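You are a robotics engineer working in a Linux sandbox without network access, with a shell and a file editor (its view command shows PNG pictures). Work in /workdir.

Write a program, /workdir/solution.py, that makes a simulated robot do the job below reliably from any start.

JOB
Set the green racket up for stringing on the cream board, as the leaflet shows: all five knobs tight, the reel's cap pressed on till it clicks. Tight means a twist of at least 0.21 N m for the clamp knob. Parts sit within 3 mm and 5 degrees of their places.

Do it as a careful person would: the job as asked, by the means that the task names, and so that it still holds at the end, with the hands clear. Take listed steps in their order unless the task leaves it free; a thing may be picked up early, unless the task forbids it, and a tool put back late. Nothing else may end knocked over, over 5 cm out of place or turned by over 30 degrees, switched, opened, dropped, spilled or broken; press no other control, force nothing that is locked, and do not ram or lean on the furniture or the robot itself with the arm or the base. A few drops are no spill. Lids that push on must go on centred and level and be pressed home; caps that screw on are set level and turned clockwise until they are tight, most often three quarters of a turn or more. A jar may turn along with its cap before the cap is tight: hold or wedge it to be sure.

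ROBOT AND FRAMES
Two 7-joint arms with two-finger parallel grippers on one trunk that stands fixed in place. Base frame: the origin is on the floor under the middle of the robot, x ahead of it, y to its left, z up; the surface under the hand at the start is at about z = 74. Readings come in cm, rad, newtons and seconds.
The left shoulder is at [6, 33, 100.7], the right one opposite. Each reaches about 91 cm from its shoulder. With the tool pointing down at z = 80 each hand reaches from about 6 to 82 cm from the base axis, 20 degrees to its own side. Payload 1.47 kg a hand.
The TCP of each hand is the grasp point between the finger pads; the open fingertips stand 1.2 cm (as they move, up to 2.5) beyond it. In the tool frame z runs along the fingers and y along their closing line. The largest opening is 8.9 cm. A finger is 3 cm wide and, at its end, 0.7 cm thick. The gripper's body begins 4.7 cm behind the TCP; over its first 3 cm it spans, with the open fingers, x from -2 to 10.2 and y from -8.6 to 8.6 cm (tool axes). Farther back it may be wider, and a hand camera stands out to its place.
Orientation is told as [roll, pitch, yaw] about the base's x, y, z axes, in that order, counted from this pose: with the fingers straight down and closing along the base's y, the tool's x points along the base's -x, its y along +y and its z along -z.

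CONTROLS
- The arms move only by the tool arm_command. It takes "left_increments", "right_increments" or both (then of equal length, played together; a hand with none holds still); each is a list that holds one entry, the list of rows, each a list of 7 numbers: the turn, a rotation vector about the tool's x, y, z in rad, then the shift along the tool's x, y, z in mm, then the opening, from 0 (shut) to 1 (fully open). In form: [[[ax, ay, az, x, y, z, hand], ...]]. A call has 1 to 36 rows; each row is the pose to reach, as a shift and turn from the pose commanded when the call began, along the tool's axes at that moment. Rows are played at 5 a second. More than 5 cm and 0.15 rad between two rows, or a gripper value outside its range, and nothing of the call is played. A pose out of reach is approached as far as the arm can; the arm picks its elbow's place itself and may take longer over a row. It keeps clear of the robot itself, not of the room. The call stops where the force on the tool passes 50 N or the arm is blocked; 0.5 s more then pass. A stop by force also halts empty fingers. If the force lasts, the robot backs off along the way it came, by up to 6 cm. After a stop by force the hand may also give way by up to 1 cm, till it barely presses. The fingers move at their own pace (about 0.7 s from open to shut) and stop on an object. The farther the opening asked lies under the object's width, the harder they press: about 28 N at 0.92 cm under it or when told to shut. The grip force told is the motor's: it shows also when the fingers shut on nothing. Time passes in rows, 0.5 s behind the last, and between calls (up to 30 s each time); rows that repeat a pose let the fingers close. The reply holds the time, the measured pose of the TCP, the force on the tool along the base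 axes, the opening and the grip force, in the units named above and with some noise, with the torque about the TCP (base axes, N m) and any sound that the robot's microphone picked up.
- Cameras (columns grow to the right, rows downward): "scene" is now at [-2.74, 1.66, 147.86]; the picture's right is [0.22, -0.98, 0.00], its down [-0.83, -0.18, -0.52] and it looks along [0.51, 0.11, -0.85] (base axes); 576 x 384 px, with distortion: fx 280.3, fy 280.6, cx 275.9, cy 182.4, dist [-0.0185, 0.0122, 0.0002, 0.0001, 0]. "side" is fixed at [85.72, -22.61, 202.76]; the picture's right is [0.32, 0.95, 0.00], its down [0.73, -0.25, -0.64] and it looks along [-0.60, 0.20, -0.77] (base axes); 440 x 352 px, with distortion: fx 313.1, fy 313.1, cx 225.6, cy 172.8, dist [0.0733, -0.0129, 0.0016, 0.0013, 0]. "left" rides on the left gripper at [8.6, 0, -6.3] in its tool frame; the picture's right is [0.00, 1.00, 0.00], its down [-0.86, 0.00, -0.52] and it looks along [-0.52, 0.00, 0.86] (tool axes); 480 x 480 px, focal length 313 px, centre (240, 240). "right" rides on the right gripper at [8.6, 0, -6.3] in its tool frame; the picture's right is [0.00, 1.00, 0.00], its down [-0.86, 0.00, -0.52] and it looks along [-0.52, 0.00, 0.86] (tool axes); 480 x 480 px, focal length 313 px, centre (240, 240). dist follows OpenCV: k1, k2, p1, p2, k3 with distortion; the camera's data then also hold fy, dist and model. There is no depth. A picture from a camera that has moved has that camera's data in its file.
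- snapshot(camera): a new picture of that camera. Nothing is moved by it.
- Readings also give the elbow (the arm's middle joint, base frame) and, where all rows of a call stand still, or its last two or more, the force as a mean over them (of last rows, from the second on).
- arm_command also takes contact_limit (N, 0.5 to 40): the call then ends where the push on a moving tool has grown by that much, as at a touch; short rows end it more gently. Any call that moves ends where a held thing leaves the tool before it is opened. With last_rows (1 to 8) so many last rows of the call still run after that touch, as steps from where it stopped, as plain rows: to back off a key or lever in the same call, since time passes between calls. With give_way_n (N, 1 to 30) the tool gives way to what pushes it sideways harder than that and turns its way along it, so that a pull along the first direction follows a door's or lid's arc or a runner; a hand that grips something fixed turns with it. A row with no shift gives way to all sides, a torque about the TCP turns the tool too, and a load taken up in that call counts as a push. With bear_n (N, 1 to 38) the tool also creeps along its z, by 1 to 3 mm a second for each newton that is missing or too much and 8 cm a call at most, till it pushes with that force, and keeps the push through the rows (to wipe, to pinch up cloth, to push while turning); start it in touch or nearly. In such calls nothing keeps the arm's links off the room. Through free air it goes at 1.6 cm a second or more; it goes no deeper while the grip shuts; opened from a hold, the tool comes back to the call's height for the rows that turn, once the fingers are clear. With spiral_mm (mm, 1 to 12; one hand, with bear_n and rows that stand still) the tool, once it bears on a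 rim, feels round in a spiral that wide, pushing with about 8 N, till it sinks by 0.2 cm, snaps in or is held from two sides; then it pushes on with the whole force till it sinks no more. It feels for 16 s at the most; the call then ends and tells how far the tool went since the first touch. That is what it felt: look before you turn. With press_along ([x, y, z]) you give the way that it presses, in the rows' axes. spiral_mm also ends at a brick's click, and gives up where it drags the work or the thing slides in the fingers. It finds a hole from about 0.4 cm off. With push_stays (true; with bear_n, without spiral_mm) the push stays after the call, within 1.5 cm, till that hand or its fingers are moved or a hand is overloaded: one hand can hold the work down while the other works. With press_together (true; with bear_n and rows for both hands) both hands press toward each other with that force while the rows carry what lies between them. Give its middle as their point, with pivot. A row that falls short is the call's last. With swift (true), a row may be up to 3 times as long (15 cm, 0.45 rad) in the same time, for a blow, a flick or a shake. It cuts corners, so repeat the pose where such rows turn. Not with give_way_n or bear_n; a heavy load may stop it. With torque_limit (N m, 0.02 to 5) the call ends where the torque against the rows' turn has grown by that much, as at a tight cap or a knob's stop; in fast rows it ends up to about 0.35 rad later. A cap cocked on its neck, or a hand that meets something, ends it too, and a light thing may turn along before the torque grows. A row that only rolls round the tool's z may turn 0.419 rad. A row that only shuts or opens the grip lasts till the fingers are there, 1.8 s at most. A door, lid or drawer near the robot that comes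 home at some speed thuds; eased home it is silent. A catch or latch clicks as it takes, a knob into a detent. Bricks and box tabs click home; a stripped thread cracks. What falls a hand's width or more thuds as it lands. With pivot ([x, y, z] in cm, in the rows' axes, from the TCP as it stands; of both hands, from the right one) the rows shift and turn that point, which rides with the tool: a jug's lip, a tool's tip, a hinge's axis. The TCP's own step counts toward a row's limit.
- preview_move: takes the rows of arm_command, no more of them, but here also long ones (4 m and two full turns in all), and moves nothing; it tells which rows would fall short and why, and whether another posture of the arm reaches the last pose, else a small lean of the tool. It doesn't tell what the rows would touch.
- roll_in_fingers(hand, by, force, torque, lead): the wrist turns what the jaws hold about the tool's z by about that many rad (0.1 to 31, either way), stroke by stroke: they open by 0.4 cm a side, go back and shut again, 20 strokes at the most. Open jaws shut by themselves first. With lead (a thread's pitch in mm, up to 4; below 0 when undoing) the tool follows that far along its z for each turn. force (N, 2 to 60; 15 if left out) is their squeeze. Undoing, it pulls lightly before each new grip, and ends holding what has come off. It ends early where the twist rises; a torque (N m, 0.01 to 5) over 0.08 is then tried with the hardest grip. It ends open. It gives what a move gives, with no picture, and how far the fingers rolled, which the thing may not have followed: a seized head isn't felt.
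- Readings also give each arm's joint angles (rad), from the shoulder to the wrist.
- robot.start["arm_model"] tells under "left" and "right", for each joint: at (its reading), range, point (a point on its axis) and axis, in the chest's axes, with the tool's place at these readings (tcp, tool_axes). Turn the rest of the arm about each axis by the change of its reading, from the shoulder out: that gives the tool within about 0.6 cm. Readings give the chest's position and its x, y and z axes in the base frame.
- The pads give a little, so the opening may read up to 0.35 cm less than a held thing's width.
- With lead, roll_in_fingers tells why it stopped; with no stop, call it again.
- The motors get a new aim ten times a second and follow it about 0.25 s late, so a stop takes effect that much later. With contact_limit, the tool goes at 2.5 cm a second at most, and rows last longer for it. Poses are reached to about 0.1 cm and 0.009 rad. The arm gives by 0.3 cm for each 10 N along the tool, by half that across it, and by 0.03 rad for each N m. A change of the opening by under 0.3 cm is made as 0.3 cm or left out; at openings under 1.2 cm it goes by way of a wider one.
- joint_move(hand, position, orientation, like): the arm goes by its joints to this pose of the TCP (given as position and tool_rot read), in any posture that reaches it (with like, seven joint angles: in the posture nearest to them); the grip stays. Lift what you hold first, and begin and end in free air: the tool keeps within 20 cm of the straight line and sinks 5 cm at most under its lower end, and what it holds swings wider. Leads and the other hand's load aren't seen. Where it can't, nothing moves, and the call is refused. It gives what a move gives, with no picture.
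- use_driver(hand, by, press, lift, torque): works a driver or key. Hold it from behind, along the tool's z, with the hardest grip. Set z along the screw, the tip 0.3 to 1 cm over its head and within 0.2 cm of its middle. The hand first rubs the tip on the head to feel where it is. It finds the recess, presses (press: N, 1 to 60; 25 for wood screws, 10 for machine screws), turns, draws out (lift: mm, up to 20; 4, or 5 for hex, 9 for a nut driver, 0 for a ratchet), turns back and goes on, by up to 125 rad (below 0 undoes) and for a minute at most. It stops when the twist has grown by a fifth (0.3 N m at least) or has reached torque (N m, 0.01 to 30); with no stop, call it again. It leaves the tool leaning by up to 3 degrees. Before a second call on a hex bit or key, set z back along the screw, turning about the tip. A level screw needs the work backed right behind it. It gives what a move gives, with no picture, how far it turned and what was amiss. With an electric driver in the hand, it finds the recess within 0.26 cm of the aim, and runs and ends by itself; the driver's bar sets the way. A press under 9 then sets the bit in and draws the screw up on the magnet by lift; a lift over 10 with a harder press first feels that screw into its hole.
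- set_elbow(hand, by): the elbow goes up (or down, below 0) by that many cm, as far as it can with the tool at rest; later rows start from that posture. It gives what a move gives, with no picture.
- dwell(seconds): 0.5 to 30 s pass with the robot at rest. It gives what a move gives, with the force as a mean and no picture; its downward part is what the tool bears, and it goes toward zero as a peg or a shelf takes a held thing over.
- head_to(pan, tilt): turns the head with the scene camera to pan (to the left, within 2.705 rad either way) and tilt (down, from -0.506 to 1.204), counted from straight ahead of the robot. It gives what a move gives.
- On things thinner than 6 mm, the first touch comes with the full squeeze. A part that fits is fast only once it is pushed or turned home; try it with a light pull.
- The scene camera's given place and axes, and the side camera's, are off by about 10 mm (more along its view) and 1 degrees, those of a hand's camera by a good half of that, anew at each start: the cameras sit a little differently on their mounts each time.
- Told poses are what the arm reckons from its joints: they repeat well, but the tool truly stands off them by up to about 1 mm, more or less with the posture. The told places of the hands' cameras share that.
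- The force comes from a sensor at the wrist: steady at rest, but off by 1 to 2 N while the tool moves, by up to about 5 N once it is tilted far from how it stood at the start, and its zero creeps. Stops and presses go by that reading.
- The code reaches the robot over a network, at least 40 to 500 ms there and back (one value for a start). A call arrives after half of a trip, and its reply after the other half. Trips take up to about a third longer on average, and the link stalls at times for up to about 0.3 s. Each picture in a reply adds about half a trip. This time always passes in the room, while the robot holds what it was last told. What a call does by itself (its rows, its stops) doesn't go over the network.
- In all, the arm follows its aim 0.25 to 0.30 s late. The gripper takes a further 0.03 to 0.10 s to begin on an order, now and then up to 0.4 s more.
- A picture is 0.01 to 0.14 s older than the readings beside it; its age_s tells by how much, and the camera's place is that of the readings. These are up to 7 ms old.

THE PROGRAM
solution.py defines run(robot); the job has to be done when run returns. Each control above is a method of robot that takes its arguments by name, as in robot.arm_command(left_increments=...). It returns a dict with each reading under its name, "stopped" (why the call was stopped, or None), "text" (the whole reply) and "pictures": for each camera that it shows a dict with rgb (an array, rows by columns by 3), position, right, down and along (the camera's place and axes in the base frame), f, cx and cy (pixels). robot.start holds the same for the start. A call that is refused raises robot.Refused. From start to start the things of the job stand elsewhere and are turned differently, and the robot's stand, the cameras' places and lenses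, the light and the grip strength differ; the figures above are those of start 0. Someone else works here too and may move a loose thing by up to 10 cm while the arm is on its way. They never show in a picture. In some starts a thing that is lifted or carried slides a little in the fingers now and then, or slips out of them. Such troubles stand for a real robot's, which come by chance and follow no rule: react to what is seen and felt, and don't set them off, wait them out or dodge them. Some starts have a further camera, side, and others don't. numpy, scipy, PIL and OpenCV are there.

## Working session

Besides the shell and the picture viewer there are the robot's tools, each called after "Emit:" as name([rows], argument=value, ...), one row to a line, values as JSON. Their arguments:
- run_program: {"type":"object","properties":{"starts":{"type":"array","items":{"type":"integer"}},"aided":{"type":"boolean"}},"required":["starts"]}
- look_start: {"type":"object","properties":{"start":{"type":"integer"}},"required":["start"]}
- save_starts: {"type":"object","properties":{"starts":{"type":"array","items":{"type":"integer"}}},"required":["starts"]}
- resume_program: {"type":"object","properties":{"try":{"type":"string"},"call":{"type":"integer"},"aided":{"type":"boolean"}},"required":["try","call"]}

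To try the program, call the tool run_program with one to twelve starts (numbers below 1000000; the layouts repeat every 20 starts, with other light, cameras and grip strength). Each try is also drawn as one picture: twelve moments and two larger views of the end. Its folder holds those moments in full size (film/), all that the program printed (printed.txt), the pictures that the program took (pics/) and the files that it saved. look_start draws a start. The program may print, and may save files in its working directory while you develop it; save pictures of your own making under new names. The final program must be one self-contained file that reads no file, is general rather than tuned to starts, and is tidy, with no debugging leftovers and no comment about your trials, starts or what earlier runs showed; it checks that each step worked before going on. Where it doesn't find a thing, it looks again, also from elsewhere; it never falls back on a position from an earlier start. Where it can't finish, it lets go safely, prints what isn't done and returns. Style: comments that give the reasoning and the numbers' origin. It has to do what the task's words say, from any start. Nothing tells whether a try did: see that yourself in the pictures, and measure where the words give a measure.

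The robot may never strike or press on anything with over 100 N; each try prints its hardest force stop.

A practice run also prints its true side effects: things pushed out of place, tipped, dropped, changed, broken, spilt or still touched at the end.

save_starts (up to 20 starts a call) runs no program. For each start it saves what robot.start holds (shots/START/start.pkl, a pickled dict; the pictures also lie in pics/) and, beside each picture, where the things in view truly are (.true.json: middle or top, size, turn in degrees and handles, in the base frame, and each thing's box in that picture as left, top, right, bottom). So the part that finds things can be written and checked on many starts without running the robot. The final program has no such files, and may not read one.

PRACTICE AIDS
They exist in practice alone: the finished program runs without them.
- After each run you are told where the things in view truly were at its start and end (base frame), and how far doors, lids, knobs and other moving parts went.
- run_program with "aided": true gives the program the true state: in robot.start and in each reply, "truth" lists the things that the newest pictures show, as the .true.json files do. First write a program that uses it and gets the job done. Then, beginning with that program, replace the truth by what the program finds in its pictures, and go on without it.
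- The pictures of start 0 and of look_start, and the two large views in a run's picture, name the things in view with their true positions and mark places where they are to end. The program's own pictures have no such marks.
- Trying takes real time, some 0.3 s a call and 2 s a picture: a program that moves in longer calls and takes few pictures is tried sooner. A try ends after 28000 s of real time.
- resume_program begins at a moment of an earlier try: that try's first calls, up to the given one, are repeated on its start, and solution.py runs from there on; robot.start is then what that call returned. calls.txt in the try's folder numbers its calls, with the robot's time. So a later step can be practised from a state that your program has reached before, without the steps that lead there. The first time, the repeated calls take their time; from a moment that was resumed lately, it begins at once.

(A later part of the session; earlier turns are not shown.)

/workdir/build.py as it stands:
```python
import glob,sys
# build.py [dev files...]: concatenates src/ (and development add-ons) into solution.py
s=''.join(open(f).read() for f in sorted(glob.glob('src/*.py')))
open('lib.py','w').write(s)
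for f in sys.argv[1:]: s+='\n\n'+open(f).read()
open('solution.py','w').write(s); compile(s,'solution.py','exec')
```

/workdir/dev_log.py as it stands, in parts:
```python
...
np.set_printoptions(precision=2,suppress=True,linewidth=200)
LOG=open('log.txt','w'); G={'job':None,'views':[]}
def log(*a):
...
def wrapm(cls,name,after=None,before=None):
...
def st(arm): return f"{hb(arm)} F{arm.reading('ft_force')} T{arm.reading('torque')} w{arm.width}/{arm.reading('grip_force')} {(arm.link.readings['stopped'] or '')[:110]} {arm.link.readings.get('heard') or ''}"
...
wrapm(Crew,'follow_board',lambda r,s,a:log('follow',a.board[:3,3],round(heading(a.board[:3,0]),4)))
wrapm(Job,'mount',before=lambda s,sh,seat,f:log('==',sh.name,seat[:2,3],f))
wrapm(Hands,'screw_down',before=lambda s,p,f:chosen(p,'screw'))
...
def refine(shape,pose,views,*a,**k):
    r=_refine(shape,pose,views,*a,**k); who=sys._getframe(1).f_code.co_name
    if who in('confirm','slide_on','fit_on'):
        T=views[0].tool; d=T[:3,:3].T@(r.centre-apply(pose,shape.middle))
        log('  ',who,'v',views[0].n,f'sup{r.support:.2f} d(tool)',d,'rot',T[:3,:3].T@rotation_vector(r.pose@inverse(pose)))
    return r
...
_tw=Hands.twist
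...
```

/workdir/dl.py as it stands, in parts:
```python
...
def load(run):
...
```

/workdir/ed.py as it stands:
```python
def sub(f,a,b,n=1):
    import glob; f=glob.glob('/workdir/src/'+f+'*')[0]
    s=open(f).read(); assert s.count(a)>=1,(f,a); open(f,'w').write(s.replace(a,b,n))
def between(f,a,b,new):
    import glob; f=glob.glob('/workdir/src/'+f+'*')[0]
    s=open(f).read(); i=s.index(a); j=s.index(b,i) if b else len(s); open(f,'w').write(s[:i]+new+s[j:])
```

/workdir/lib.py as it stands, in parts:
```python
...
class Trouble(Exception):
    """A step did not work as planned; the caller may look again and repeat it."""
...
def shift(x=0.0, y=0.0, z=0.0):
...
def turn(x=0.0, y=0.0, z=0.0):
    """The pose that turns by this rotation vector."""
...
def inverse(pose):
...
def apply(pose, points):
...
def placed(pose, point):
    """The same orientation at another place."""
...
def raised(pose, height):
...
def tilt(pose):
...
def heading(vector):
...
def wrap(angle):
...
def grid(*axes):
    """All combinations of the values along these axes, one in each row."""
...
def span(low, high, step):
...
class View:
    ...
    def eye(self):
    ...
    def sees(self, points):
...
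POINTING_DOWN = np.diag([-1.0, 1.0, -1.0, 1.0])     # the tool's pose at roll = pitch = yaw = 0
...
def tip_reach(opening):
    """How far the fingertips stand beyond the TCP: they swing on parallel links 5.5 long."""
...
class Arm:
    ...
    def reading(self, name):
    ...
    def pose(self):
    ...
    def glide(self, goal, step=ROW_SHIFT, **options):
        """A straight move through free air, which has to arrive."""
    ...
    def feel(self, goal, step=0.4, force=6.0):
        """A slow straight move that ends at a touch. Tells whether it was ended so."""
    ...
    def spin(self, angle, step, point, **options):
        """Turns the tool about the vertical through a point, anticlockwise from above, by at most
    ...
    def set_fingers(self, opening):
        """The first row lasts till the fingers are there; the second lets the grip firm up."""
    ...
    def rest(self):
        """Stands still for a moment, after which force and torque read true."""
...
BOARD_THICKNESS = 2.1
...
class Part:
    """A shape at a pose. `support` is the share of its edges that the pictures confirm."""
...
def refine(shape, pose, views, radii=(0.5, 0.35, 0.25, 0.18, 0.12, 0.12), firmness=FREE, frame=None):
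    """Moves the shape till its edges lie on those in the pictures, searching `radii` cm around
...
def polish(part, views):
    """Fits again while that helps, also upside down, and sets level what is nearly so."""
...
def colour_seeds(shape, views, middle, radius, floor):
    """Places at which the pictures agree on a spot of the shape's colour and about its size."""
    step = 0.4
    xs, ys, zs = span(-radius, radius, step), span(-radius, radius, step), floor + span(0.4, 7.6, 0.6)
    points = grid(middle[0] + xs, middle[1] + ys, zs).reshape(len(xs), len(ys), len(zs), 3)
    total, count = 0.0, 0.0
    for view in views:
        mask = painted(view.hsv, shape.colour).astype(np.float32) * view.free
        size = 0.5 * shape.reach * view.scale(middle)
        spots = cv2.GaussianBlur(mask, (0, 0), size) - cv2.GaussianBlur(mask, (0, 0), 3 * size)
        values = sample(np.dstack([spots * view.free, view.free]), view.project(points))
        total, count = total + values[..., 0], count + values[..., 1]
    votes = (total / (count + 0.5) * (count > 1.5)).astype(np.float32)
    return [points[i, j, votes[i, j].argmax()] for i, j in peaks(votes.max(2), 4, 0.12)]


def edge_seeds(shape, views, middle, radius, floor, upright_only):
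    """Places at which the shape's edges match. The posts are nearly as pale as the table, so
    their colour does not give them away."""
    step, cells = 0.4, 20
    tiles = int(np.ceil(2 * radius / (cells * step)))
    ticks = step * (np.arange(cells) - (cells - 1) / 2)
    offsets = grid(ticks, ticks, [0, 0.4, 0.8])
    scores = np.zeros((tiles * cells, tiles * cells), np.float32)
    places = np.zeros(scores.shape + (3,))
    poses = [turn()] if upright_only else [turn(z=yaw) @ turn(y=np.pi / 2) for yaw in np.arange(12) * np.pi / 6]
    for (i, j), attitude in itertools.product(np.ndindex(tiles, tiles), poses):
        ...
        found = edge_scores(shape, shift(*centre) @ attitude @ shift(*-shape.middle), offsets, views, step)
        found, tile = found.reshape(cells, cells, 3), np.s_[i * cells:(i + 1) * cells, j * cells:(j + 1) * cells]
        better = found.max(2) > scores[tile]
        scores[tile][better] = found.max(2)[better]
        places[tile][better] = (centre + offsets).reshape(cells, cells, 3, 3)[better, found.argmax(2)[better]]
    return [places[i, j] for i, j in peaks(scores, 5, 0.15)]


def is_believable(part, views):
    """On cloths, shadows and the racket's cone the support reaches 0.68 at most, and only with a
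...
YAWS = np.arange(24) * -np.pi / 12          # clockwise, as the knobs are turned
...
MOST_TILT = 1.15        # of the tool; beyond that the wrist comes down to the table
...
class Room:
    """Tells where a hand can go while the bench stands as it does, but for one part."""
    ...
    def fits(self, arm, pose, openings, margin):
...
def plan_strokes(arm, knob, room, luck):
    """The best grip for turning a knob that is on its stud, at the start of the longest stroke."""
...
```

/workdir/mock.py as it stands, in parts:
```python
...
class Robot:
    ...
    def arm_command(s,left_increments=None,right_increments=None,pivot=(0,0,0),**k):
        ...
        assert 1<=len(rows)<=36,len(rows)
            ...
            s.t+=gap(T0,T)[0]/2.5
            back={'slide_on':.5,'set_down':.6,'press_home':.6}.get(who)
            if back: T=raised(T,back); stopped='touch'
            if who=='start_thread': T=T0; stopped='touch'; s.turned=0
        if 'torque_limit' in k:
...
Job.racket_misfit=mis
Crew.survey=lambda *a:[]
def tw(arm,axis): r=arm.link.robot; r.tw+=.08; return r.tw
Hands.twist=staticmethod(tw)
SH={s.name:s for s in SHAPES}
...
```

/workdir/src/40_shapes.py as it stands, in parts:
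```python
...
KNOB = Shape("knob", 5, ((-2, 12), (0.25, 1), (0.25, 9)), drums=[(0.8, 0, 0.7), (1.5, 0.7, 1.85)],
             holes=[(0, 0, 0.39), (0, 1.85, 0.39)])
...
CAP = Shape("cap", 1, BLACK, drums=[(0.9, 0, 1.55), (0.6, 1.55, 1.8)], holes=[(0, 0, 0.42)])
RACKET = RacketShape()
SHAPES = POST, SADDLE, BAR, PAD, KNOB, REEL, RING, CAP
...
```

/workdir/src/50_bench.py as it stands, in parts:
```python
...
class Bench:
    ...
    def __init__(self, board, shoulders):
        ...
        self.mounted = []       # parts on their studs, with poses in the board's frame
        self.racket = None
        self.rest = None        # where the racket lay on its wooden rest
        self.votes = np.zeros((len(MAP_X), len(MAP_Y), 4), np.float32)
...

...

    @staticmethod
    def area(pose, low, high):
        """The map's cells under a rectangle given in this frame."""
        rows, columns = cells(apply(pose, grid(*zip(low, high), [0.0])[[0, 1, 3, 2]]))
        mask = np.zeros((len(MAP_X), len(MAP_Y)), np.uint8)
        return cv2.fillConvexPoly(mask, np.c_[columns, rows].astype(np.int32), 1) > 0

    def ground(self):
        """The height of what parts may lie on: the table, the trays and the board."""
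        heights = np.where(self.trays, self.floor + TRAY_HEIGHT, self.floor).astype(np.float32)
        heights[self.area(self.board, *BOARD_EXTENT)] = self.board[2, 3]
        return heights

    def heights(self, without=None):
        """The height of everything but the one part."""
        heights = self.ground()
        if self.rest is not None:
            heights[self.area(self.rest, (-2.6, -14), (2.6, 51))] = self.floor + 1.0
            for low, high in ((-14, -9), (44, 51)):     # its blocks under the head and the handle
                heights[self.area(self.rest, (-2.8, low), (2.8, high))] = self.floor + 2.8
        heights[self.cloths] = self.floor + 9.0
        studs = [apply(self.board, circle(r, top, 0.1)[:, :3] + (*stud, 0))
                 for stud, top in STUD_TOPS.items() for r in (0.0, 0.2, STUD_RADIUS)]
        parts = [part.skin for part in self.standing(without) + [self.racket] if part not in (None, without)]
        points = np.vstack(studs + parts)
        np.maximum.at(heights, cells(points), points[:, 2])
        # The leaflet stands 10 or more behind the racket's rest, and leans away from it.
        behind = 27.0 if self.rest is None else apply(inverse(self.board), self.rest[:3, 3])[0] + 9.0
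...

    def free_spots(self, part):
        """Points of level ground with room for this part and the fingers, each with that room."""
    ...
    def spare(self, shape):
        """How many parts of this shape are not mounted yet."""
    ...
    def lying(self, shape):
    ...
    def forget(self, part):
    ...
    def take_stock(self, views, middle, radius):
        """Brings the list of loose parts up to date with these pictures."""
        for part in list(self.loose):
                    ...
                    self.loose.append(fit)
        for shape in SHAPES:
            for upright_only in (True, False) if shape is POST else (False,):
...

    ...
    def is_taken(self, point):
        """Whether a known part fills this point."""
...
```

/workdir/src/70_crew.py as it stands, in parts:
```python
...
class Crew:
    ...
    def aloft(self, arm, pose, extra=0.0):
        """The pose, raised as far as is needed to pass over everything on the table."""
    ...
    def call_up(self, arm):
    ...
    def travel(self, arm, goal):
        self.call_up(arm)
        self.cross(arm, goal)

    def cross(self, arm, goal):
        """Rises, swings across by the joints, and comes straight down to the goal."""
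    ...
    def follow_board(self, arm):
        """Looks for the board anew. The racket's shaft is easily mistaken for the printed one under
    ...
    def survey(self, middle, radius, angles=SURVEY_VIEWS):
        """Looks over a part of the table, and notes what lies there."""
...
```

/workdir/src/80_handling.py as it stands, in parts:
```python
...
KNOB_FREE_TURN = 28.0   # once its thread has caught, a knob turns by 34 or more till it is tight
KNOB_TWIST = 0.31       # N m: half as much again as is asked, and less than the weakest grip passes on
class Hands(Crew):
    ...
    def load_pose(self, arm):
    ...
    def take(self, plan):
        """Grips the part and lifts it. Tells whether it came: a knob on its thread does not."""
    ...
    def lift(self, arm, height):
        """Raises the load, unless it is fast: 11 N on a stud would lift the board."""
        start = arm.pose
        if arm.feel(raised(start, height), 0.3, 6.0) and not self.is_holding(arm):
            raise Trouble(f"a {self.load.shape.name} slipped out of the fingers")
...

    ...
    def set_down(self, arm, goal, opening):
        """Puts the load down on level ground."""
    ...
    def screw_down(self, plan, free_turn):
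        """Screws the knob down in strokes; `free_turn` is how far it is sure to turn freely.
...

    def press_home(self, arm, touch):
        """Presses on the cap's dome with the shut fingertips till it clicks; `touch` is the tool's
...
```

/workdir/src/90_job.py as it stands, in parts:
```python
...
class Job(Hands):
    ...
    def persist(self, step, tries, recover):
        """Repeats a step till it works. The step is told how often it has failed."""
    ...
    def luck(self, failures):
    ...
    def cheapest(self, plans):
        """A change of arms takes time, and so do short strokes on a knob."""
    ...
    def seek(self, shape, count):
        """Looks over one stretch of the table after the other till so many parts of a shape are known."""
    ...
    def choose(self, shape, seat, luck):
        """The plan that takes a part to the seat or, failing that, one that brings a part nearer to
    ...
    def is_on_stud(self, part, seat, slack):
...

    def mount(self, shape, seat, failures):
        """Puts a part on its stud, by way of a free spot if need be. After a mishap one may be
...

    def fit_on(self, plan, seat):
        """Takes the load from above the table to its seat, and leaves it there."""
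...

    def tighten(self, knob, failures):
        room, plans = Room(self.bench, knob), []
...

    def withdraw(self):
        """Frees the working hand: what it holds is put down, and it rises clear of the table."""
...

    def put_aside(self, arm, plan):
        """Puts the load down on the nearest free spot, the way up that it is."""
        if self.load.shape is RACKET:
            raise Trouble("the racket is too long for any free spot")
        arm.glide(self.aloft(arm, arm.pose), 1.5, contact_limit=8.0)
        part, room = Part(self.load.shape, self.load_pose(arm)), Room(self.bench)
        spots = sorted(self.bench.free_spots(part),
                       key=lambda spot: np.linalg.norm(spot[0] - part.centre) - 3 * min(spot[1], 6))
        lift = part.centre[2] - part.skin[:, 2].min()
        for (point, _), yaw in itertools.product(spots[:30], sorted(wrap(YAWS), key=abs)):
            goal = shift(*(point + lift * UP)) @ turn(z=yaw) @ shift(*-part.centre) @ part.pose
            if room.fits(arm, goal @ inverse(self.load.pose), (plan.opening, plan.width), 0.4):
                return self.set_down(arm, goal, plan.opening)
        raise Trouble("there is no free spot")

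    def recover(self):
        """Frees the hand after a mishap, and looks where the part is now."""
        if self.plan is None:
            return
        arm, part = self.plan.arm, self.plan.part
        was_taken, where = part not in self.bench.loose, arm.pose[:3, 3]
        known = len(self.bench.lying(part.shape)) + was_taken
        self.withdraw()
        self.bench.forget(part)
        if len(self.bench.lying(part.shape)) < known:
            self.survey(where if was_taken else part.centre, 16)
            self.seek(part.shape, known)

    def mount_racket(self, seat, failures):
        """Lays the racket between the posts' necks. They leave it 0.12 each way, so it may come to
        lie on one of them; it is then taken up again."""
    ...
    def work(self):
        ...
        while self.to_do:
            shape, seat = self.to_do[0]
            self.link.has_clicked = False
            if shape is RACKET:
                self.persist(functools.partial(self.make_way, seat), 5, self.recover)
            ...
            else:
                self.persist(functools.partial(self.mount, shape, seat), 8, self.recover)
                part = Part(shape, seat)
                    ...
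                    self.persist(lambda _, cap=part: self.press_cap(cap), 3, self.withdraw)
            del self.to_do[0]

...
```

```bash
cd /workdir && cat > e2.py <<'EOF'
from ed import *
sub('45',"floor + span(0.4, 7.6, 0.6)","floor + span(0.4, 9.4, 0.6)")
sub('45',"""    offsets = grid(ticks, ticks, [0, 0.4, 0.8])
""","""    offsets = grid(ticks, ticks, [0, 0.4, 0.8, BOARD_THICKNESS])    # on the table, a tray or the board
""")
sub('45',"found.reshape(cells, cells, 3), np","found.reshape(cells, cells, -1), np")
sub('45',"reshape(cells, cells, 3, 3)[better","reshape(cells, cells, -1, 3)[better")
sub('50',"""        self.racket = None
        self.rest""","""        self.due = []           # the part that is being mounted, at its seat in the base frame
        self.racket = None
        self.rest""")
between('50','        """Brings the list of loose parts up to date','        for shape in SHAPES:','''        """Brings the list of loose parts up to date with these pictures. A part that has slipped
        from the fingers may have dropped on to its stud, so it is looked for there too."""
        for part in self.loose + self.due:
            if np.hypot(*(part.centre - middle)[:2]) < radius and sum(view.sees(part.centre) for view in views) > 1:
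                self.forget(part)
                fit = polish(refine(part.shape, part.pose, views), views)
                if is_believable(fit, views) and not self.is_taken(fit.centre):
                    self.loose.append(fit)
''')
sub('80',"arm.feel(raised(start, height), 0.3, 6.0)","arm.feel(raised(start, height), 0.12, 5.0)")
sub('80','''"""Raises the load, unless it is fast: 11 N on a stud would lift the board."""''','''"""Raises the load slowly, and tells whether it came: 11 N on a stud would lift the board."""''')
between('90',"    def mount(self, shape, seat, failures):","    def fit_on(",'''    def install(self, shape, seat, failures):
        """One of the leaflet's steps: mounts a part, and tightens it or presses it home."""
        midway = raised(seat, 0.3 * (shape is KNOB))    # a knob's thread takes it down by 0.7
        self.bench.due = [Part(shape, self.bench.board @ midway)]
        is_fresh = self.mount(shape, seat, failures)
        if shape is KNOB:
            self.tighten(seat, KNOB_FREE_TURN if is_fresh else 0.0, failures)
        if shape is CAP:
            self.press_cap(seat)
        self.bench.due = []
        self.bench.mounted.append(Part(shape, seat))

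    def mount(self, shape, seat, failures):
        """Puts a part on its stud, by way of a free spot if need be. Tells whether it had to: after a
        mishap one may be found there already. Whether a knob is on its thread, only a pull can tell."""
        for _ in range(4):
            self.seek(shape, 1)
            for part in self.bench.lying(shape):
                if shape is not KNOB and self.is_on_stud(part, seat, 0.3):
                    self.bench.forget(part)
                    return False
            self.plan, is_direct = self.choose(shape, seat, self.luck(failures))
            if not self.take(self.plan):
                self.follow_board(self.plan.arm)
                if shape is KNOB and self.is_on_stud(self.plan.part, seat, 1.3):
                    return False
                raise Trouble(f"a {self.plan.part.shape.name} was stuck")
            if is_direct:
                self.fit_on(self.plan, seat)
                return True
            self.set_down(self.plan.arm, self.plan.goal, self.plan.opening)
        raise Trouble(f"a {shape.name} could not be brought to its stud")

''')
between('90',"    def tighten(self","    def withdraw(",'''    def tighten(self, seat, free_turn, failures):
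        room = Room(self.bench)
        self.plan = self.cheapest(plan_strokes(arm, Part(KNOB, arm.board @ raised(seat, 0.2)), room, self.luck(failures))
                                  for arm in self.arms)
        if self.plan is None:
            raise Trouble("there is no room to turn a knob")
        self.screw_down(self.plan, free_turn)

    def press_cap(self, seat):
        room = Room(self.bench)
        for lean, arm in itertools.product((0, 0.1, -0.1, 0.2, -0.2), sorted(self.arms, key=self.parked.__contains__)):
            top = apply(arm.board @ seat, (0, 0, CAP.height))
            for yaw in heading(top - arm.shoulder) + np.array(sorted(wrap(YAWS), key=abs)) + np.pi:
                touch = shift(*top) @ turn(z=yaw) @ turn(y=lean) @ POINTING_DOWN @ shift(z=-tip_reach(0.0))
                if room.fits(arm, touch, (0.0,), 0.4):
                    return self.press_home(arm, touch)
        raise Trouble("there is no room to press the cap")

''')
between('90',"    def put_aside(self","    def mount_racket(",'''    def put_aside(self, arm, plan):
        """Puts the load down on the nearest free spot: upright if the hand can, else the way up that it is."""
        if self.load.shape is RACKET or not self.lift(arm, 1.0):
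            raise Trouble("the load cannot be put aside")
        arm.glide(self.aloft(arm, arm.pose), 1.5, contact_limit=8.0)
        part, room = Part(self.load.shape, self.load_pose(arm)), Room(self.bench)
        spots = sorted(self.bench.free_spots(part),
                       key=lambda spot: np.linalg.norm(spot[0] - part.centre) - 3 * min(spot[1], 6))
        for attitude in turn(z=heading(part.pose[:3, 0])), placed(part.pose, 0):
            body = attitude @ shift(*-part.shape.middle)
            body = raised(body, -apply(body, part.shape.skin)[:, 2].min())
            for (point, _), yaw in itertools.product(spots[:30], sorted(wrap(YAWS), key=abs)):
                goal = shift(*point) @ turn(z=yaw) @ body
                tool = goal @ inverse(self.load.pose)
                if tilt(tool @ POINTING_DOWN) < MOST_TILT and room.fits(arm, tool, (plan.opening, plan.width), 0.2):
                    return self.set_down(arm, goal, plan.opening)
        raise Trouble("there is no free spot")

    def recover(self):
        """Frees the hand after a mishap, and looks where the part is now."""
        part = self.plan.part if self.plan else self.bench.due[0]
        was_taken = part not in self.bench.loose
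        where = self.plan.arm.pose[:3, 3] if self.plan and was_taken else part.centre
        known = min(len(self.bench.lying(part.shape)) + was_taken, self.bench.spare(part.shape))
        self.withdraw()
        self.bench.forget(part)
        self.survey(where, 16)
        self.seek(part.shape, known)

''')
between('90',"                self.persist(functools.partial(self.mount, shape, seat), 8","            del self.to_do[0]","""                self.persist(functools.partial(self.install, shape, seat), 8, self.recover)
""")
sub('90',"            self.link.has_clicked = False\n","")
sub('80',"""        self.call_up(arm)
        arm.glide(self.aloft(arm, arm.pose))
        arm.set_fingers(0.0)
""","""        self.call_up(arm)
        arm.glide(self.aloft(arm, arm.pose))
        arm.set_fingers(0.0)
""")
EOF
python3 e2.py && grep -n "has_clicked" src/* && grep -h "HEARD" runs/017*/log.txt | awk '{$1="";print}' | sort | uniq -c; grep -h "nip" runs/017*/log.txt | head -30
```

```text
src/20_arm.py:54:        self.has_clicked = False        # whether the microphone has picked up a snap
src/20_arm.py:61:        self.has_clicked |= "snap" in str(self.readings.get("heard"))
src/80_handling.py:257:            if not self.link.has_clicked:
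src/80_handling.py:260:            if not self.link.has_clicked:
src/80_handling.py:263:        if not self.link.has_clicked:
      4  HEARD snap arm_command
      3  HEARD thud joint_move
989/92   nip True [-0.02, 0.12, 0.13, 0.15, 0.19, 0.19, 0.19, 0.3]
1149/97   nip True [-0.01, 0.04, 0.11, 0.14, 0.11, 0.16, 0.26, 0.33]
1357/102   nip True [-0.02, 0.12, 0.15, 0.13, 0.07, 0.15, 0.14, 0.1, 0.08, 0.15, 0.06, -0.03, 0.05, -0.19, 0.16, 0.06, 0.08, 0.22, 0.22, 0.29, 0.31]
1546/108   nip True [-0.01, 0.23, 0.17, 0.17, 0.24, 0.19, 0.24, 0.19, 0.17, 0.15, 0.09, 0.19, 0.06, 0.11, 0.11, -0.01, -0.0, -0.12, 0.22, 0.36]
1711/111   nip True [-0.01, 0.09, 0.08, 0.18, 0.12, 0.13, 0.05, 0.14, 0.28, 0.13]
1255/105   nip True [0.0, -0.08, -0.07, 0.08, 0.03, 0.13, 0.12, 0.21, 0.16, 0.19, 0.24, 0.28, 0.24, 0.26, 0.31, 0.33]
1139/74   nip True [0.03, 0.18, 0.24, 0.18, 0.23, 0.28, 0.35]
1338/79   nip True [0.02, 0.17, 0.08, 0.26, 0.12, 0.26, 0.14, 0.33, 0.34]
1557/84   nip True [0.02, 0.1, 0.1, 0.07, 0.11, 0.03, -0.05, -0.06, 0.11, 0.18, 0.25, 0.15, 0.34]
1773/90   nip True [0.01, 0.19, 0.25, 0.07, 0.17, 0.23, 0.05, 0.15, 0.08, 0.03, 0.0, -0.08, 0.08, -0.18, -0.09, 0.11, 0.18, 0.35]
1994/93   nip True [0.0, -0.1, -0.07, -0.1, -0.07, 0.1, 0.04, 0.06, 0.09, -0.01, 0.1, 0.09, 0.17, 0.05, 0.29, 0.12]
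1085/86   nip True [0.0, 0.16, 0.15, 0.15, 0.22, 0.23, 0.26, 0.25, 0.28, 0.32]
1287/91   nip True [-0.01, 0.12, 0.11, 0.11, 0.04, -0.02, -0.01, 0.07, 0.19, 0.07, 0.19, 0.12, 0.26, 0.31]
1500/96   nip True [0.0, 0.06, 0.15, 0.09, 0.11, 0.08, 0.2, 0.1, 0.08, 0.05, 0.13, 0.01, -0.01, -0.03, 0.05, 0.27, 0.14]
1697/102   nip True [-0.0, 0.03, -0.04, 0.05, 0.08, 0.13, 0.11, 0.02, 0.18, 0.1, 0.09, 0.27, 0.14]
767/75   nip True [0.0, 0.1, 0.15, 0.16, 0.24, 0.28, 0.26, 0.26, 0.27, 0.23, 0.2]
939/80   nip True [-0.01, -0.13, 0.05, 0.2, 0.07, 0.07, 0.28, 0.26, 0.34]
1121/85   nip True [-0.01, 0.09, 0.07, 0.06, -0.02, 0.07, -0.04, -0.13, -0.06, 0.13, 0.18, 0.22, 0.17, 0.32]
1290/90   nip True [0.01, 0.2, 0.24, 0.18, 0.25, 0.24, 0.32, 0.3, 0.26, 0.3, 0.3, 0.33]
1470/93   nip True [0.02, 0.14, 0.14, 0.1, -0.03, 0.08, -0.08, -0.13, 0.15, 0.08, 0.21, 0.07, -0.08, -0.03, -0.0, 0.26, 0.29, 0.12]
877/84   nip True [-0.03, 0.08, 0.17, 0.14, 0.2, 0.19, 0.26, 0.25, 0.22, 0.29]
1038/89   nip True [-0.04, 0.0, -0.08, -0.04, -0.1, -0.11, -0.1, 0.1, 0.18, 0.16, 0.19, 0.13, 0.25, 0.12]
1279/99   nip True [0.01, 0.14, 0.13, 0.17, 0.3, 0.16]
1444/106   nip True [0.01, -0.08, 0.12, 0.23, 0.05, 0.1, 0.09, 0.15, 0.2, 0.3, 0.4]
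1662/112   nip True [-0.02, 0.02, 0.08, 0.13, 0.19, 0.08, 0.1, 0.14, -0.01, -0.07, 0.01, -0.04, -0.16, -0.14, -0.11, -0.11, -0.03, 0.12, 0.09, 0.12, 0.15, 0.23, 0.27, 0.28, 0.3]
955/78   nip False [-0.01, 0.17, 0.08, 0.11, 0.08, 0.03, 0.03, 0.02, 0.03, -0.04, -0.04, -0.1, -0.11, 0.01, 0.16, 0.16, 0.19, 0.23, 0.25, 0.22, 0.25, 0.28, 0.23, 0.23, 0.24]
972/78   nip True [-0.02, 0.29]
1143/85   nip True [-0.01, -0.12, 0.07, 0.11, 0.15, 0.13, 0.19, 0.19, 0.2, 0.26, 0.3]
1353/94   nip True [-0.01, 0.11, 0.14, 0.19, 0.25, 0.25, 0.25, 0.2, 0.12]
1533/101   nip True [-0.0, 0.14, 0.13, 0.19, 0.21, 0.25, 0.29, 0.26, 0.28, 0.26, 0.2]
```

```bash
cd /workdir && cat > e3.py <<'EOF'
from ed import *
sub('90',"""            shape, seat = self.to_do[0]
            if shape is RACKET:""","""            shape, seat = self.to_do[0]
            self.link.has_clicked = False
            if shape is RACKET:""")
between('80',"    @staticmethod\n    def twist(","    def press_home",'''    @staticmethod
    def twist(arm, axis, readings):
        """The torque on the hand about the vertical through `axis`, at rest. A reading is good to 0.02."""
        total = 0.0
        for _ in range(readings):
            arm.rest()
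            total += (arm.reading("torque") + np.cross((arm.pose[:3, 3] - axis) / 100, arm.reading("ft_force")))[2]
        return total / readings

    def nip_up(self, arm, axis):
        """Grips the knob and turns it on in small steps, weighing the twist after each. A stop by
        torque cannot be used for this: the hand backs off after it, and takes the knob along."""
        idle, most = self.twist(arm, axis, 4), 0.0
        arm.set_fingers(0.0)
        for step in range(24):
            arm.spin(-0.035, 0.1, axis)
            twist = self.twist(arm, axis, 1) - idle
            if twist > 0.22:
                twist = self.twist(arm, axis, 3) - idle
            most = max(most, twist)
            if twist > KNOB_TWIST or (most > 0.26 and twist < most - 0.06):     # or the fingers ride over the lobes
                return True
            if step > 10 and most < 0.08:
                break
        return most > 0.26

''')
EOF
python3 e3.py
python3 - <<'EOF'
s=open('/workdir/dev_log.py').read()
s=s.replace("('confirm','slide_on','fit_on')","('confirm','line_up','fit_on')")
s=s.replace("""def tw(arm,axis):
    r=_tw(arm,axis); G.setdefault('tw',[]).append(round(float(r),2)); return r""","""def tw(arm,axis,n):
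    r=_tw(arm,axis,n); G.setdefault('tw',[]).append(round(float(r),2))
    if NIP and n!=3:
        q=arm.link.robot.snapshot(camera='scene'); T=sorted([t for t in q.get('truth',[]) if 'clamp knob' in t['name']],key=lambda t:np.linalg.norm(np.array(t['centre'][:2])-axis[:2]))
        if T and np.linalg.norm(np.array(T[0]['centre'][:2])-axis[:2])<1: log('X nip',round(np.degrees(heading(arm.pose[:3,1])),1),round(float(r),2),arm.width,T[0]['yaw'],T[0]['centre'][2])
    return r""")
s=s.replace("LOG=open(","NIP=False\nLOG=open(")
s=s.replace("wrapm(Job,'mount',before","wrapm(Hands,'lift',lambda r,s,a,h:r or log('   lift',r,st(a)))\nwrapm(Job,'mount',before")
s=s.replace("""        T=views[0].tool; d=T[:3,:3].T@(r.centre-apply(pose,shape.middle))""","""        T=views[0].tool; d=(T[:3,:3].T if who!='line_up' else np.eye(3))@(r.centre-apply(pose,shape.middle))""")
s=s.replace("""    if who in('confirm'""","""    if who=='<genexpr>' and isinstance(shape,Group): log('   landmarks',f'sup{r.support:.2f}',r.pose[:3,3],round(heading(r.pose[:3,0]),4))
    if who in('confirm'""")
open('/workdir/dev_log.py','w').write(s)
open('/workdir/dev_nip.py','w').write("NIP=True\n")
s=open('/workdir/mock.py').read()
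s=s.replace("back={'slide_on':.5,","back={'slide_on':.6,")
s=s.replace("if who=='start_thread': T=T0; stopped='touch'; s.turned=0","if who=='start_thread': T=raised(T,.6); stopped='touch'; s.turned=0; s.thr=True\n            if who=='lift' and getattr(s,'thr',0): T=T0; stopped='touch'; s.thr=False")
s=s.replace("def tw(arm,axis):","def tw(arm,axis,n):")
s=s.replace("Crew.survey=lambda *a:[]","Crew.survey=lambda *a:[]\nCrew.follow_board=lambda *a:None")
open('/workdir/mock.py','w').write(s)
EOF
export OMP_NUM_THREADS=1; python3 build.py dev_log.py dev_nip.py && (timeout 280 python3 mock.py 0 2 3 & timeout 280 python3 mock.py 10 11 4; wait)
```

```text
10 1479s cpu73  | poL0.7 poL1.2 poL0.7 poR0.7 saL0.5 raL0.0 baL0.2 paL0.0 paL1.0 paL0.0 paL0.0 knL1.9 SL0.5/5.5 knR0.2 SR0.0/5.5 knR0.0 SR0.5/5.5 knR0.0 SR0.0/5.5 knL0.0 ~ SL0.0/5.5 reL0.2 riL0.5 caL1.1
0 1386s cpu85  | poL0.7 poL0.7 poL0.7 po>R3.7 poR0.7 ~ saL0.5 ca>L0.0 raL0.0 ~ baL0.2 paL0.2 paL0.0 paL0.2 paR0.0 knL0.0 SL0.0/5.5 knL0.0 SL0.0/5.5 knL0.0 SL0.0/5.5 knL0.0 SL0.0/5.5 knL0.0 SL0.0/5.5 reL0.2 riL0.0 caL1.3
11 1725s cpu61  | poL2.2 poR1.4 poR0.7 poR1.9 saL0.5 ri>L0.0 raR1.2 baL1.7 paL0.2 paR1.0 paR0.0 paR0.0 knL0.2 SL0.2/2.4 knR0.5 SR0.5/1.8 knR0.0 SR0.0/5.5 knR0.0 SR0.0/5.5 kn>R0.0 knL0.0 SL0.5/5.5 reL0.5 riL0.0 caL1.3
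2 1316s cpu60  | poL0.7 poR0.7 poR0.7 poR0.7 saL0.5 raL0.0 baL0.2 paL0.0 paL0.2 paR0.0 paL1.5 knL0.0 SL0.0/5.5 knR0.0 SR0.0/5.5 knR0.0 SR0.0/5.5 knR0.0 SR0.0/5.5 knL0.0 SL0.0/5.5 reL0.2 riL2.4 caL1.3
4 1297s cpu70  | poL0.7 poL0.7 poL1.1 poL1.2 saL0.5 raL0.0 baL0.2 paL0.0 paL0.0 paL0.0 paL0.0 knL0.0 SL0.0/5.5 knL0.0 ~ ~ SL0.0/5.5 knL0.0 SL0.0/5.5 knL0.0 SL0.0/5.5 knL0.0 SL0.0/5.5 reL1.2 riL0.0 caL1.1
3 1369s cpu60  | poL0.7 poL0.7 poL0.7 poL0.7 saL0.5 ~ raL0.0 baL0.3 paL0.0 paR0.0 paR0.0 paR2.0 knR0.0 SR0.0/5.5 knR0.0 SR0.0/5.5 knR0.0 SR0.0/5.5 knR0.0 SR0.0/5.5 kn>L1.5 knL0.0 SL0.5/5.5 reL0.7 riL0.2 caL0.9
```

Emit:
run_program(starts=[0,2,3,10,11,12], aided=true)

```text
start 0: the program ran to its end; ended at 2063 s after 1411 calls; force stops 0; side effects: none; picture: runs/019_start0/film.png
truly, at the start (base frame, cm): stringing board middle [37.3, 22.1, 78.3], turned -93.0 degrees; part-strung racket middle [56.5, 3.4, 77.1], turned -90.0 degrees; frame post middle [38.3, -9.1, 77.1], turned -90.0 degrees; clamp pad middle [23.8, -8.8, 75.3], turned -117.0 degrees; frame post middle [39.3, -14.8, 77.1], turned 134.0 degrees; clamp pad middle [26.7, -14.9, 75.3], turned -90.0 degrees; frame post middle [38.3, -20.7, 77.1], turned -90.0 degrees; clamp pad middle [24.3, -21.6, 75.3], turned 81.0 degrees; frame post middle [40.4, -32.7, 75.6], turned 171.0 degrees; clamp pad middle [33.4, -36.9, 74.5], turned -144.0 degrees; shaft saddle middle [56.3, 55.9, 77.0], turned -47.0 degrees; shaft bar middle [52.5, 63.0, 75.4], turned -90.0 degrees; string reel middle [29.7, 63.2, 75.5], turned 18.0 degrees; brake ring middle [47.4, 57.2, 75.2], turned -101.0 degrees; clamp knob middle [32.5, -9.1, 75.7], turned 90.0 degrees; clamp knob middle [32.5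, -14.9, 75.7], turned 90.0 degrees
truly, at the end (base frame, cm): stringing board middle [37.1, 22.2, 78.3], turned -93.0 degrees; part-strung racket middle [37.7, 32.0, 80.1], turned -93.0 degrees; frame post middle [47.3, 17.2, 78.4], turned 177.0 degrees; clamp pad middle [47.3, 17.2, 81.2], turned 33.0 degrees; frame post middle [46.6, 3.6, 78.4], turned 57.0 degrees; clamp pad middle [46.6, 3.6, 81.2], turned -54.0 degrees; frame post middle [26.6, 18.3, 78.4], turned 146.0 degrees; clamp pad middle [26.6, 18.4, 81.2], turned -152.0 degrees; frame post middle [25.8, 4.7, 78.4], turned -56.0 degrees; clamp pad middle [25.8, 4.7, 81.2], turned 123.0 degrees; shaft saddle middle [38.3, 43.2, 78.3], turned 87.0 degrees; shaft bar middle [38.4, 43.2, 81.1], turned 87.0 degrees; string reel middle [44.9, 32.8, 77.6], turned 120.0 degrees; brake ring middle [45.0, 32.8, 79.5], turned 166.0 degrees; clamp knob middle [46.5, 3.6, 82.6], turned -18.0 degrees; clamp knob middle [26.5, 18.3, 82.6], turned 51.0 degrees
Trying again, since a pad was not where it had been seen.
The racket is set up for stringing.
clock 2062.9

start 2: the program ran to its end; ended at 2689 s after 1476 calls; force stops 0; side effects: none; picture: runs/019_start2/film.png
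truly, at the start (base frame, cm): stringing board middle [46.5, 18.0, 78.3], turned -90.0 degrees; part-strung racket middle [64.9, -3.4, 77.1], turned -91.0 degrees; frame post middle [48.3, -14.1, 77.1], turned -90.0 degrees; clamp pad middle [36.7, -15.2, 75.3], turned -139.0 degrees; frame post middle [48.3, -19.9, 77.1], turned -90.0 degrees; clamp pad middle [33.2, -33.1, 75.2], turned 55.0 degrees; frame post middle [48.3, -25.7, 77.1], turned -90.0 degrees; clamp pad middle [34.5, -25.3, 75.3], turned -180.0 degrees; frame post middle [48.2, -33.0, 77.1], turned -111.0 degrees; clamp pad middle [48.3, -43.8, 74.5], turned 161.0 degrees; shaft saddle middle [42.7, 49.4, 76.2], turned 172.0 degrees; shaft bar middle [63.3, 58.5, 75.4], turned -88.0 degrees; string reel middle [43.8, 66.4, 75.5], turned -74.0 degrees; brake ring middle [48.8, 48.2, 74.4], turned -79.0 degrees; clamp knob middle [42.5, -11.3, 75.7], turned -10.0 degrees; clamp knob middle [42.5, -19.9, 75.7], turned 90.0 degrees
truly, at the end (base frame, cm): stringing board middle [46.4, 18.0, 78.3], turned -90.0 degrees; part-strung racket middle [46.6, 27.9, 80.1], turned -90.0 degrees; frame post middle [56.9, 13.6, 78.4], turned -174.0 degrees; clamp pad middle [56.8, 13.6, 81.2], turned 3.0 degrees; frame post middle [36.1, 13.6, 78.4], turned -164.0 degrees; clamp pad middle [36.0, 0.0, 81.2], turned -174.0 degrees; frame post middle [36.0, 0.0, 78.4], turned 149.0 degrees; clamp pad middle [56.8, 0.0, 81.2], turned -46.0 degrees; frame post middle [56.9, -0.1, 78.4], turned 114.0 degrees; clamp pad middle [36.1, 13.7, 81.2], turned 55.0 degrees; shaft saddle middle [46.5, 39.0, 78.3], turned -90.0 degrees; shaft bar middle [46.5, 39.0, 81.1], turned 90.0 degrees; string reel middle [53.7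, 29.1, 77.6], turned 46.0 degrees; brake ring middle [53.7, 29.1, 79.5], turned -144.0 degrees; clamp knob middle [36.0, 13.6, 82.6], turned 70.0 degrees; clamp knob middle [48.7, 39.0, 82.7], turned 53.0 degrees
Trying again, since the grip on a pad was 0.0 wide.
The racket is set up for stringing.
clock 2688.6

start 3: the program ran to its end; ended at 2462 s after 1390 calls; force stops 0; side effects: none; picture: runs/019_start3/film.png
truly, at the start (base frame, cm): stringing board middle [41.5, 23.0, 78.3], turned -90.0 degrees; part-strung racket middle [61.0, 2.9, 77.1], turned -90.0 degrees; frame post middle [43.3, -9.1, 77.1], turned -90.0 degrees; clamp pad middle [28.2, -10.6, 75.2], turned 63.0 degrees; frame post middle [43.3, -14.9, 77.1], turned -90.0 degrees; clamp pad middle [38.5, -33.0, 74.5], turned 50.0 degrees; frame post middle [43.3, -20.7, 77.1], turned -90.0 degrees; clamp pad middle [31.7, -20.7, 75.3], turned -90.0 degrees; frame post middle [41.5, -26.0, 77.1], turned 33.0 degrees; clamp pad middle [45.0, -36.8, 74.5], turned 32.0 degrees; shaft saddle middle [61.1, 70.9, 77.0], turned -142.0 degrees; shaft bar middle [58.0, 63.8, 75.4], turned -90.0 degrees; string reel middle [45.7, 63.9, 76.0], turned -59.0 degrees; brake ring middle [43.2, 73.7, 74.4], turned 40.0 degrees; clamp knob middle [36.3, -8.0, 75.7], turned 8.0 degrees; clamp knob middle [37.5, -14.9, 75.7], turned 90.0 degrees
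truly, at the end (base frame, cm): stringing board middle [41.4, 23.0, 78.3], turned -90.0 degrees; part-strung racket middle [41.5, 32.8, 80.1], turned -90.0 degrees; frame post middle [51.8, 18.5, 78.4], turned 180.0 degrees; clamp pad middle [31.0, 4.9, 81.2], turned -177.0 degrees; frame post middle [51.8, 5.0, 78.4], turned -179.0 degrees; clamp pad middle [51.8, 4.9, 81.2], turned -30.0 degrees; frame post middle [31.1, 18.6, 78.4], turned -136.0 degrees; clamp pad middle [51.9, 18.6, 81.2], turned 88.0 degrees; frame post middle [31.0, 4.9, 78.4], turned -84.0 degrees; clamp pad middle [31.1, 18.5, 81.2], turned -52.0 degrees; shaft saddle middle [41.5, 44.0, 78.3], turned -90.0 degrees; shaft bar middle [41.5, 43.9, 81.1], turned 90.0 degrees; string reel middle [48.7, 34.0, 77.6], turned -89.0 degrees; brake ring middle [48.7, 34.0, 79.5], turned -20.0 degrees; clamp knob middle [51.8, 18.5, 82.6], turned 57.0 degrees; clamp knob middle [51.8, 4.9, 82.6], turned 125.0 degrees
The racket is set up for stringing.
clock 2462.2

start 10: the program ran to its end; ended at 2252 s after 1519 calls; force stops 0; side effects: none; picture: runs/019_start10/film.png
truly, at the start (base frame, cm): stringing board middle [37.2, 13.0, 78.3], turned -88.0 degrees; part-strung racket middle [55.6, -5.7, 77.1], turned -90.0 degrees; frame post middle [38.9, -18.8, 77.1], turned -91.0 degrees; clamp pad middle [27.3, -18.6, 75.3], turned -91.0 degrees; frame post middle [38.7, -24.6, 77.1], turned -91.0 degrees; clamp pad middle [27.1, -24.4, 75.3], turned -91.0 degrees; frame post middle [38.6, -30.4, 77.1], turned -91.0 degrees; clamp pad middle [27.0, -30.2, 75.3], turned -91.0 degrees; frame post middle [35.4, -46.4, 76.3], turned 94.0 degrees; clamp pad middle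 [26.9, -36.0, 75.3], turned -91.0 degrees; shaft saddle middle [46.3, 60.6, 77.0], turned -159.0 degrees; shaft bar middle [52.5, 53.0, 75.4], turned -90.0 degrees; string reel middle [42.8, 45.2, 76.3], turned -3.0 degrees; brake ring middle [30.0, 58.4, 74.4], turned -16.0 degrees; clamp knob middle [32.0, -16.7, 75.7], turned 178.0 degrees; clamp knob middle [32.9, -24.5, 75.7], turned 89.0 degrees
truly, at the end (base frame, cm): stringing board middle [37.2, 13.0, 78.3], turned -88.0 degrees; part-strung racket middle [36.8, 22.9, 80.1], turned -88.0 degrees; frame post middle [47.7, 9.0, 78.4], turned -178.0 degrees; clamp pad middle [47.7, 8.9, 81.2], turned 45.0 degrees; frame post middle [27.0, 8.2, 78.4], turned 151.0 degrees; clamp pad middle [27.0, 8.2, 81.2], turned 30.0 degrees; frame post middle [48.2, -4.7, 78.4], turned 166.0 degrees; clamp pad middle [48.2, -4.7, 81.2], turned 45.0 degrees; frame post middle [27.4, -5.4, 78.4], turned -39.0 degrees; clamp pad middle [27.4, -5.5, 81.2], turned -171.0 degrees; shaft saddle middle [36.5, 33.9, 78.3], turned -88.0 degrees; shaft bar middle [36.5, 33.9, 81.1], turned 92.0 degrees; string reel middle [44.0, 24.2, 77.6], turned 104.0 degrees; brake ring middle [44.0, 24.2, 79.5], turned -97.0 degrees; clamp knob middle [26.9, 8.2, 82.6], turned -93.0 degrees; clamp knob middle [38.6, 34.1, 82.7], turned 45.0 degrees
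Trying again, since a pad was not where it had been seen.
The racket is set up for stringing.
clock 2252.3

start 11: the program ran to its end; ended at 2573 s after 1619 calls; force stops 0; side effects: none; picture: runs/019_start11/film.png
truly, at the start (base frame, cm): stringing board middle [61.1, 13.6, 78.3], turned -90.0 degrees; part-strung racket middle [81.0, -7.1, 77.1], turned -90.0 degrees; frame post middle [63.6, -18.1, 77.1], turned -90.0 degrees; clamp pad middle [52.0, -18.0, 75.3], turned -90.0 degrees; frame post middle [68.0, -25.5, 76.8], turned -95.0 degrees; clamp pad middle [52.0, -23.8, 75.3], turned -90.0 degrees; frame post middle [63.6, -29.7, 77.1], turned -90.0 degrees; clamp pad middle [52.9, -50.8, 74.5], turned 60.0 degrees; frame post middle [64.5, -41.8, 76.3], turned -81.0 degrees; clamp pad middle [51.3, -30.1, 75.3], turned -167.0 degrees; shaft saddle middle [57.5, 60.3, 76.2], turned -81.0 degrees; shaft bar middle [77.5, 53.0, 75.4], turned -90.0 degrees; string reel middle [57.4, 46.2, 75.5], turned -13.0 degrees; brake ring middle [61.4, 53.1, 74.4], turned -155.0 degrees; clamp knob middle [57.8, -18.0, 75.7], turned 90.0 degrees; clamp knob middle [57.8, -23.8, 75.7], turned 90.0 degrees
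truly, at the end (base frame, cm): stringing board middle [61.1, 13.6, 78.3], turned -90.0 degrees; part-strung racket middle [61.0, 23.6, 80.1], turned -90.0 degrees; frame post middle [71.5, 9.3, 78.4], turned -61.0 degrees; clamp pad middle [71.5, 9.3, 81.2], turned -77.0 degrees; frame post middle [50.9, -4.5, 78.4], turned -65.0 degrees; clamp pad middle [50.7, 9.1, 81.2], turned 142.0 degrees; frame post middle [71.7, -4.4, 78.4], turned -90.0 degrees; clamp pad middle [50.8, -4.5, 81.2], turned -83.0 degrees; frame post middle [50.7, 9.2, 78.4], turned 159.0 degrees; clamp pad middle [71.6, -4.4, 81.2], turned 37.0 degrees; shaft saddle middle [61.0, 34.6, 78.3], turned 91.0 degrees; shaft bar middle [61.0, 34.6, 81.1], turned -90.0 degrees; string reel middle [68.3, 24.7, 77.6], turned -30.0 degrees; brake ring middle [68.3, 24.7, 79.5], turned 158.0 degrees; clamp knob middle [50.7, 9.1, 82.6], turned 28.0 degrees; clamp knob middle [50.8, -4.5, 82.6], turned -71.0 degrees
Trying again, since a reel did not go over its stud.
The racket is set up for stringing.
clock 2572.9

start 12: the program ran to its end; ended at 2384 s after 1571 calls; force stops 0; side effects: none; picture: runs/019_start12/film.png
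truly, at the start (base frame, cm): stringing board middle [41.5, 18.0, 78.3], turned -90.0 degrees; part-strung racket middle [61.0, -2.1, 77.1], turned -90.0 degrees; frame post middle [42.0, -12.6, 77.1], turned -86.0 degrees; clamp pad middle [29.8, -11.9, 75.3], turned -151.0 degrees; frame post middle [42.4, -18.4, 77.1], turned -86.0 degrees; clamp pad middle [30.9, -19.3, 75.3], turned -86.0 degrees; frame post middle [42.9, -25.0, 77.1], turned -28.0 degrees; clamp pad middle [39.3, -43.5, 74.5], turned -177.0 degrees; frame post middle [45.9, -31.7, 77.1], turned -135.0 degrees; clamp pad middle [31.2, -24.7, 75.3], turned 102.0 degrees; shaft saddle middle [34.9, 59.0, 76.2], turned 32.0 degrees; shaft bar middle [58.2, 57.7, 75.4], turned -89.0 degrees; string reel middle [40.1, 48.4, 75.5], turned -79.0 degrees; brake ring middle [49.3, 48.0, 75.2], turned 46.0 degrees; clamp knob middle [36.2, -13.1, 75.7], turned 94.0 degrees; clamp knob middle [36.6, -18.8, 75.7], turned 94.0 degrees
truly, at the end (base frame, cm): stringing board middle [41.5, 18.1, 78.3], turned -90.0 degrees; part-strung racket middle [41.5, 27.9, 80.1], turned -90.0 degrees; frame post middle [51.9, 13.6, 78.4], turned -176.0 degrees; clamp pad middle [51.9, 13.6, 81.2], turned -122.0 degrees; frame post middle [51.8, -0.1, 78.4], turned 125.0 degrees; clamp pad middle [31.1, 13.6, 81.2], turned 48.0 degrees; frame post middle [31.1, 13.6, 78.4], turned -141.0 degrees; clamp pad middle [31.0, 0.0, 81.2], turned 47.0 degrees; frame post middle [31.1, 0.0, 78.4], turned 106.0 degrees; clamp pad middle [51.8, 0.0, 81.2], turned -68.0 degrees; shaft saddle middle [41.5, 39.1, 78.3], turned 90.0 degrees; shaft bar middle [41.6, 39.1, 81.1], turned 90.0 degrees; string reel middle [48.6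, 29.0, 77.6], turned 87.0 degrees; brake ring middle [48.8, 29.0, 79.5], turned 16.0 degrees; clamp knob middle [31.1, 13.7, 82.6], turned 84.0 degrees; clamp knob middle [31.0, 0.0, 82.6], turned -6.0 degrees
The racket is set up for stringing.
clock 2383.7
```

```bash
cd /workdir; for s in 0 2; do grep -h "X nip\|  nip" runs/019_start$s/log.txt | cut -d' ' -f2- | awk '/^X nip/{printf "%s:%s:%s:%s ",$3,$4,$5,$6;next}{print "\n  -> " $1,$2}' ; done | cut -c1-700; cat runs/019_start0/printed.txt | tail -5; ls runs/019_start0 | grep -v '^v[0-9]'
```

```text
  -> nip False

  -> nip True
27.2:-0.0:4.77:1.0 25.4:0.02:2.96:1.0 23.6:0.23:2.96:-1.0 21.6:0.09:2.92:-2.0 19.8:0.06:2.92:-4.0 17.8:0.34:2.92:-5.0 15.7:0.37:2.92:-7.0 13.8:0.15:2.92:-9.0 11.7:0.26:2.92:-11.0 9.8:0.18:2.92:-12.0 7.8:0.24:2.92:-14.0 5.8:0.32:2.92:-16.0 4.0:0.21:2.96:-17.0 1.9:0.32:2.96:-18.0 
  -> nip True
27.3:-0.01:4.85:76.0 25.8:0.03:3.15:74.0 23.8:0.1:3.15:72.0 21.9:0.01:3.15:70.0 19.9:0.14:3.15:68.0 17.6:0.17:3.11:68.0 15.8:0.07:3.11:68.0 13.7:0.17:3.11:68.0 11.6:0.04:3.07:68.0 9.6:-0.03:3.07:68.0 7.5:-0.04:3.03:68.0 5.3:-0.2:3.0:68.0 3.1:-0.23:2.96:68.0 1.8:-0.01:2.96:68.0 -0.3:0.09:2.92:66.0 -2.4:-0.01:2.92:64.0 -4.3:0.28:2.92:63.0 -6.2:0.03:2.92:61.0 -8.3:0.13:2.92:59.0 -10.3:0.16:2.92:58.0 -12.4:0.31:2.92:56.0 -14.1:0.18:2.96:55.0 -16.2:0.25:2.96:53.0 -18.4:0.28:2.96:51.0 -20.0:0.44:2.96:51.0 
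  -> nip True

  -> nip True

  -> nip False

  -> nip True

  -> nip False

  -> nip True

  -> nip True
120.1:0.02:4.76:98.0 118.3:0.15:2.92:97.0 116.4:0.18:2.92:95.0 114.6:0.17:2.92:93.0 112.3:0.22:2.92:91.0 110.6:0.19:2.92:89.0 108.6:0.21:2.92:87.0 106.4:0.3:2.92:85.0 104.6:0.31:2.92:83.0 102.6:0.19:2.96:81.0 100.6:0.25:2.96:80.0 98.7:0.31:2.96:78.0 96.5:0.38:2.96:76.0 94.7:0.37:2.96:74.0 92.5:0.37:2.96:72.0 90.8:0.45:2.96:71.0 88.6:0.38:3.0:70.0 86.5:0.3:3.0:70.0 
  -> nip True

  -> nip False

  -> nip True
75.3:0.01:4.8:86.0 73.1:-0.01:3.08:86.0 70.8:-0.09:3.04:86.0 68.8:-0.12:3.0:87.0 66.9:-0.13:2.96:87.0 65.1:0.13:2.96:86.0 63.1:0.09:2.96:84.0 61.0:0.06:2.96:82.0 58.9:0.11:2.92:80.0 56.9:0.08:2.92:79.0 55.0:0.08:2.92:77.0 53.0:0.23:2.92:75.0 51.0:0.23:2.92:74.0 49.1:0.19:2.92:72.0 47.2:0.11:2.92:70.0 45.2:0.28:2.92:69.0 43.1:0.32:2.92:67.0 41.4:0.29:2.92:65.0 39.1:0.31:2.96:63.0 37.4:0.29:2.96:62.0 35.3:0.24:2.96:60.0 33.2:0.3:2.96:58.0 31.5:0.41:2.96:56.0 29.3:0.38:2.96:55.0 27.2:0.38:3.0:54.0 
  -> nip True
Trying again, since a pad was not where it had been seen.
The racket is set up for stringing.
clock 2062.9
bench.pkl
calls.txt
film
film.png
log.txt
pics
printed.txt
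solution.py
```

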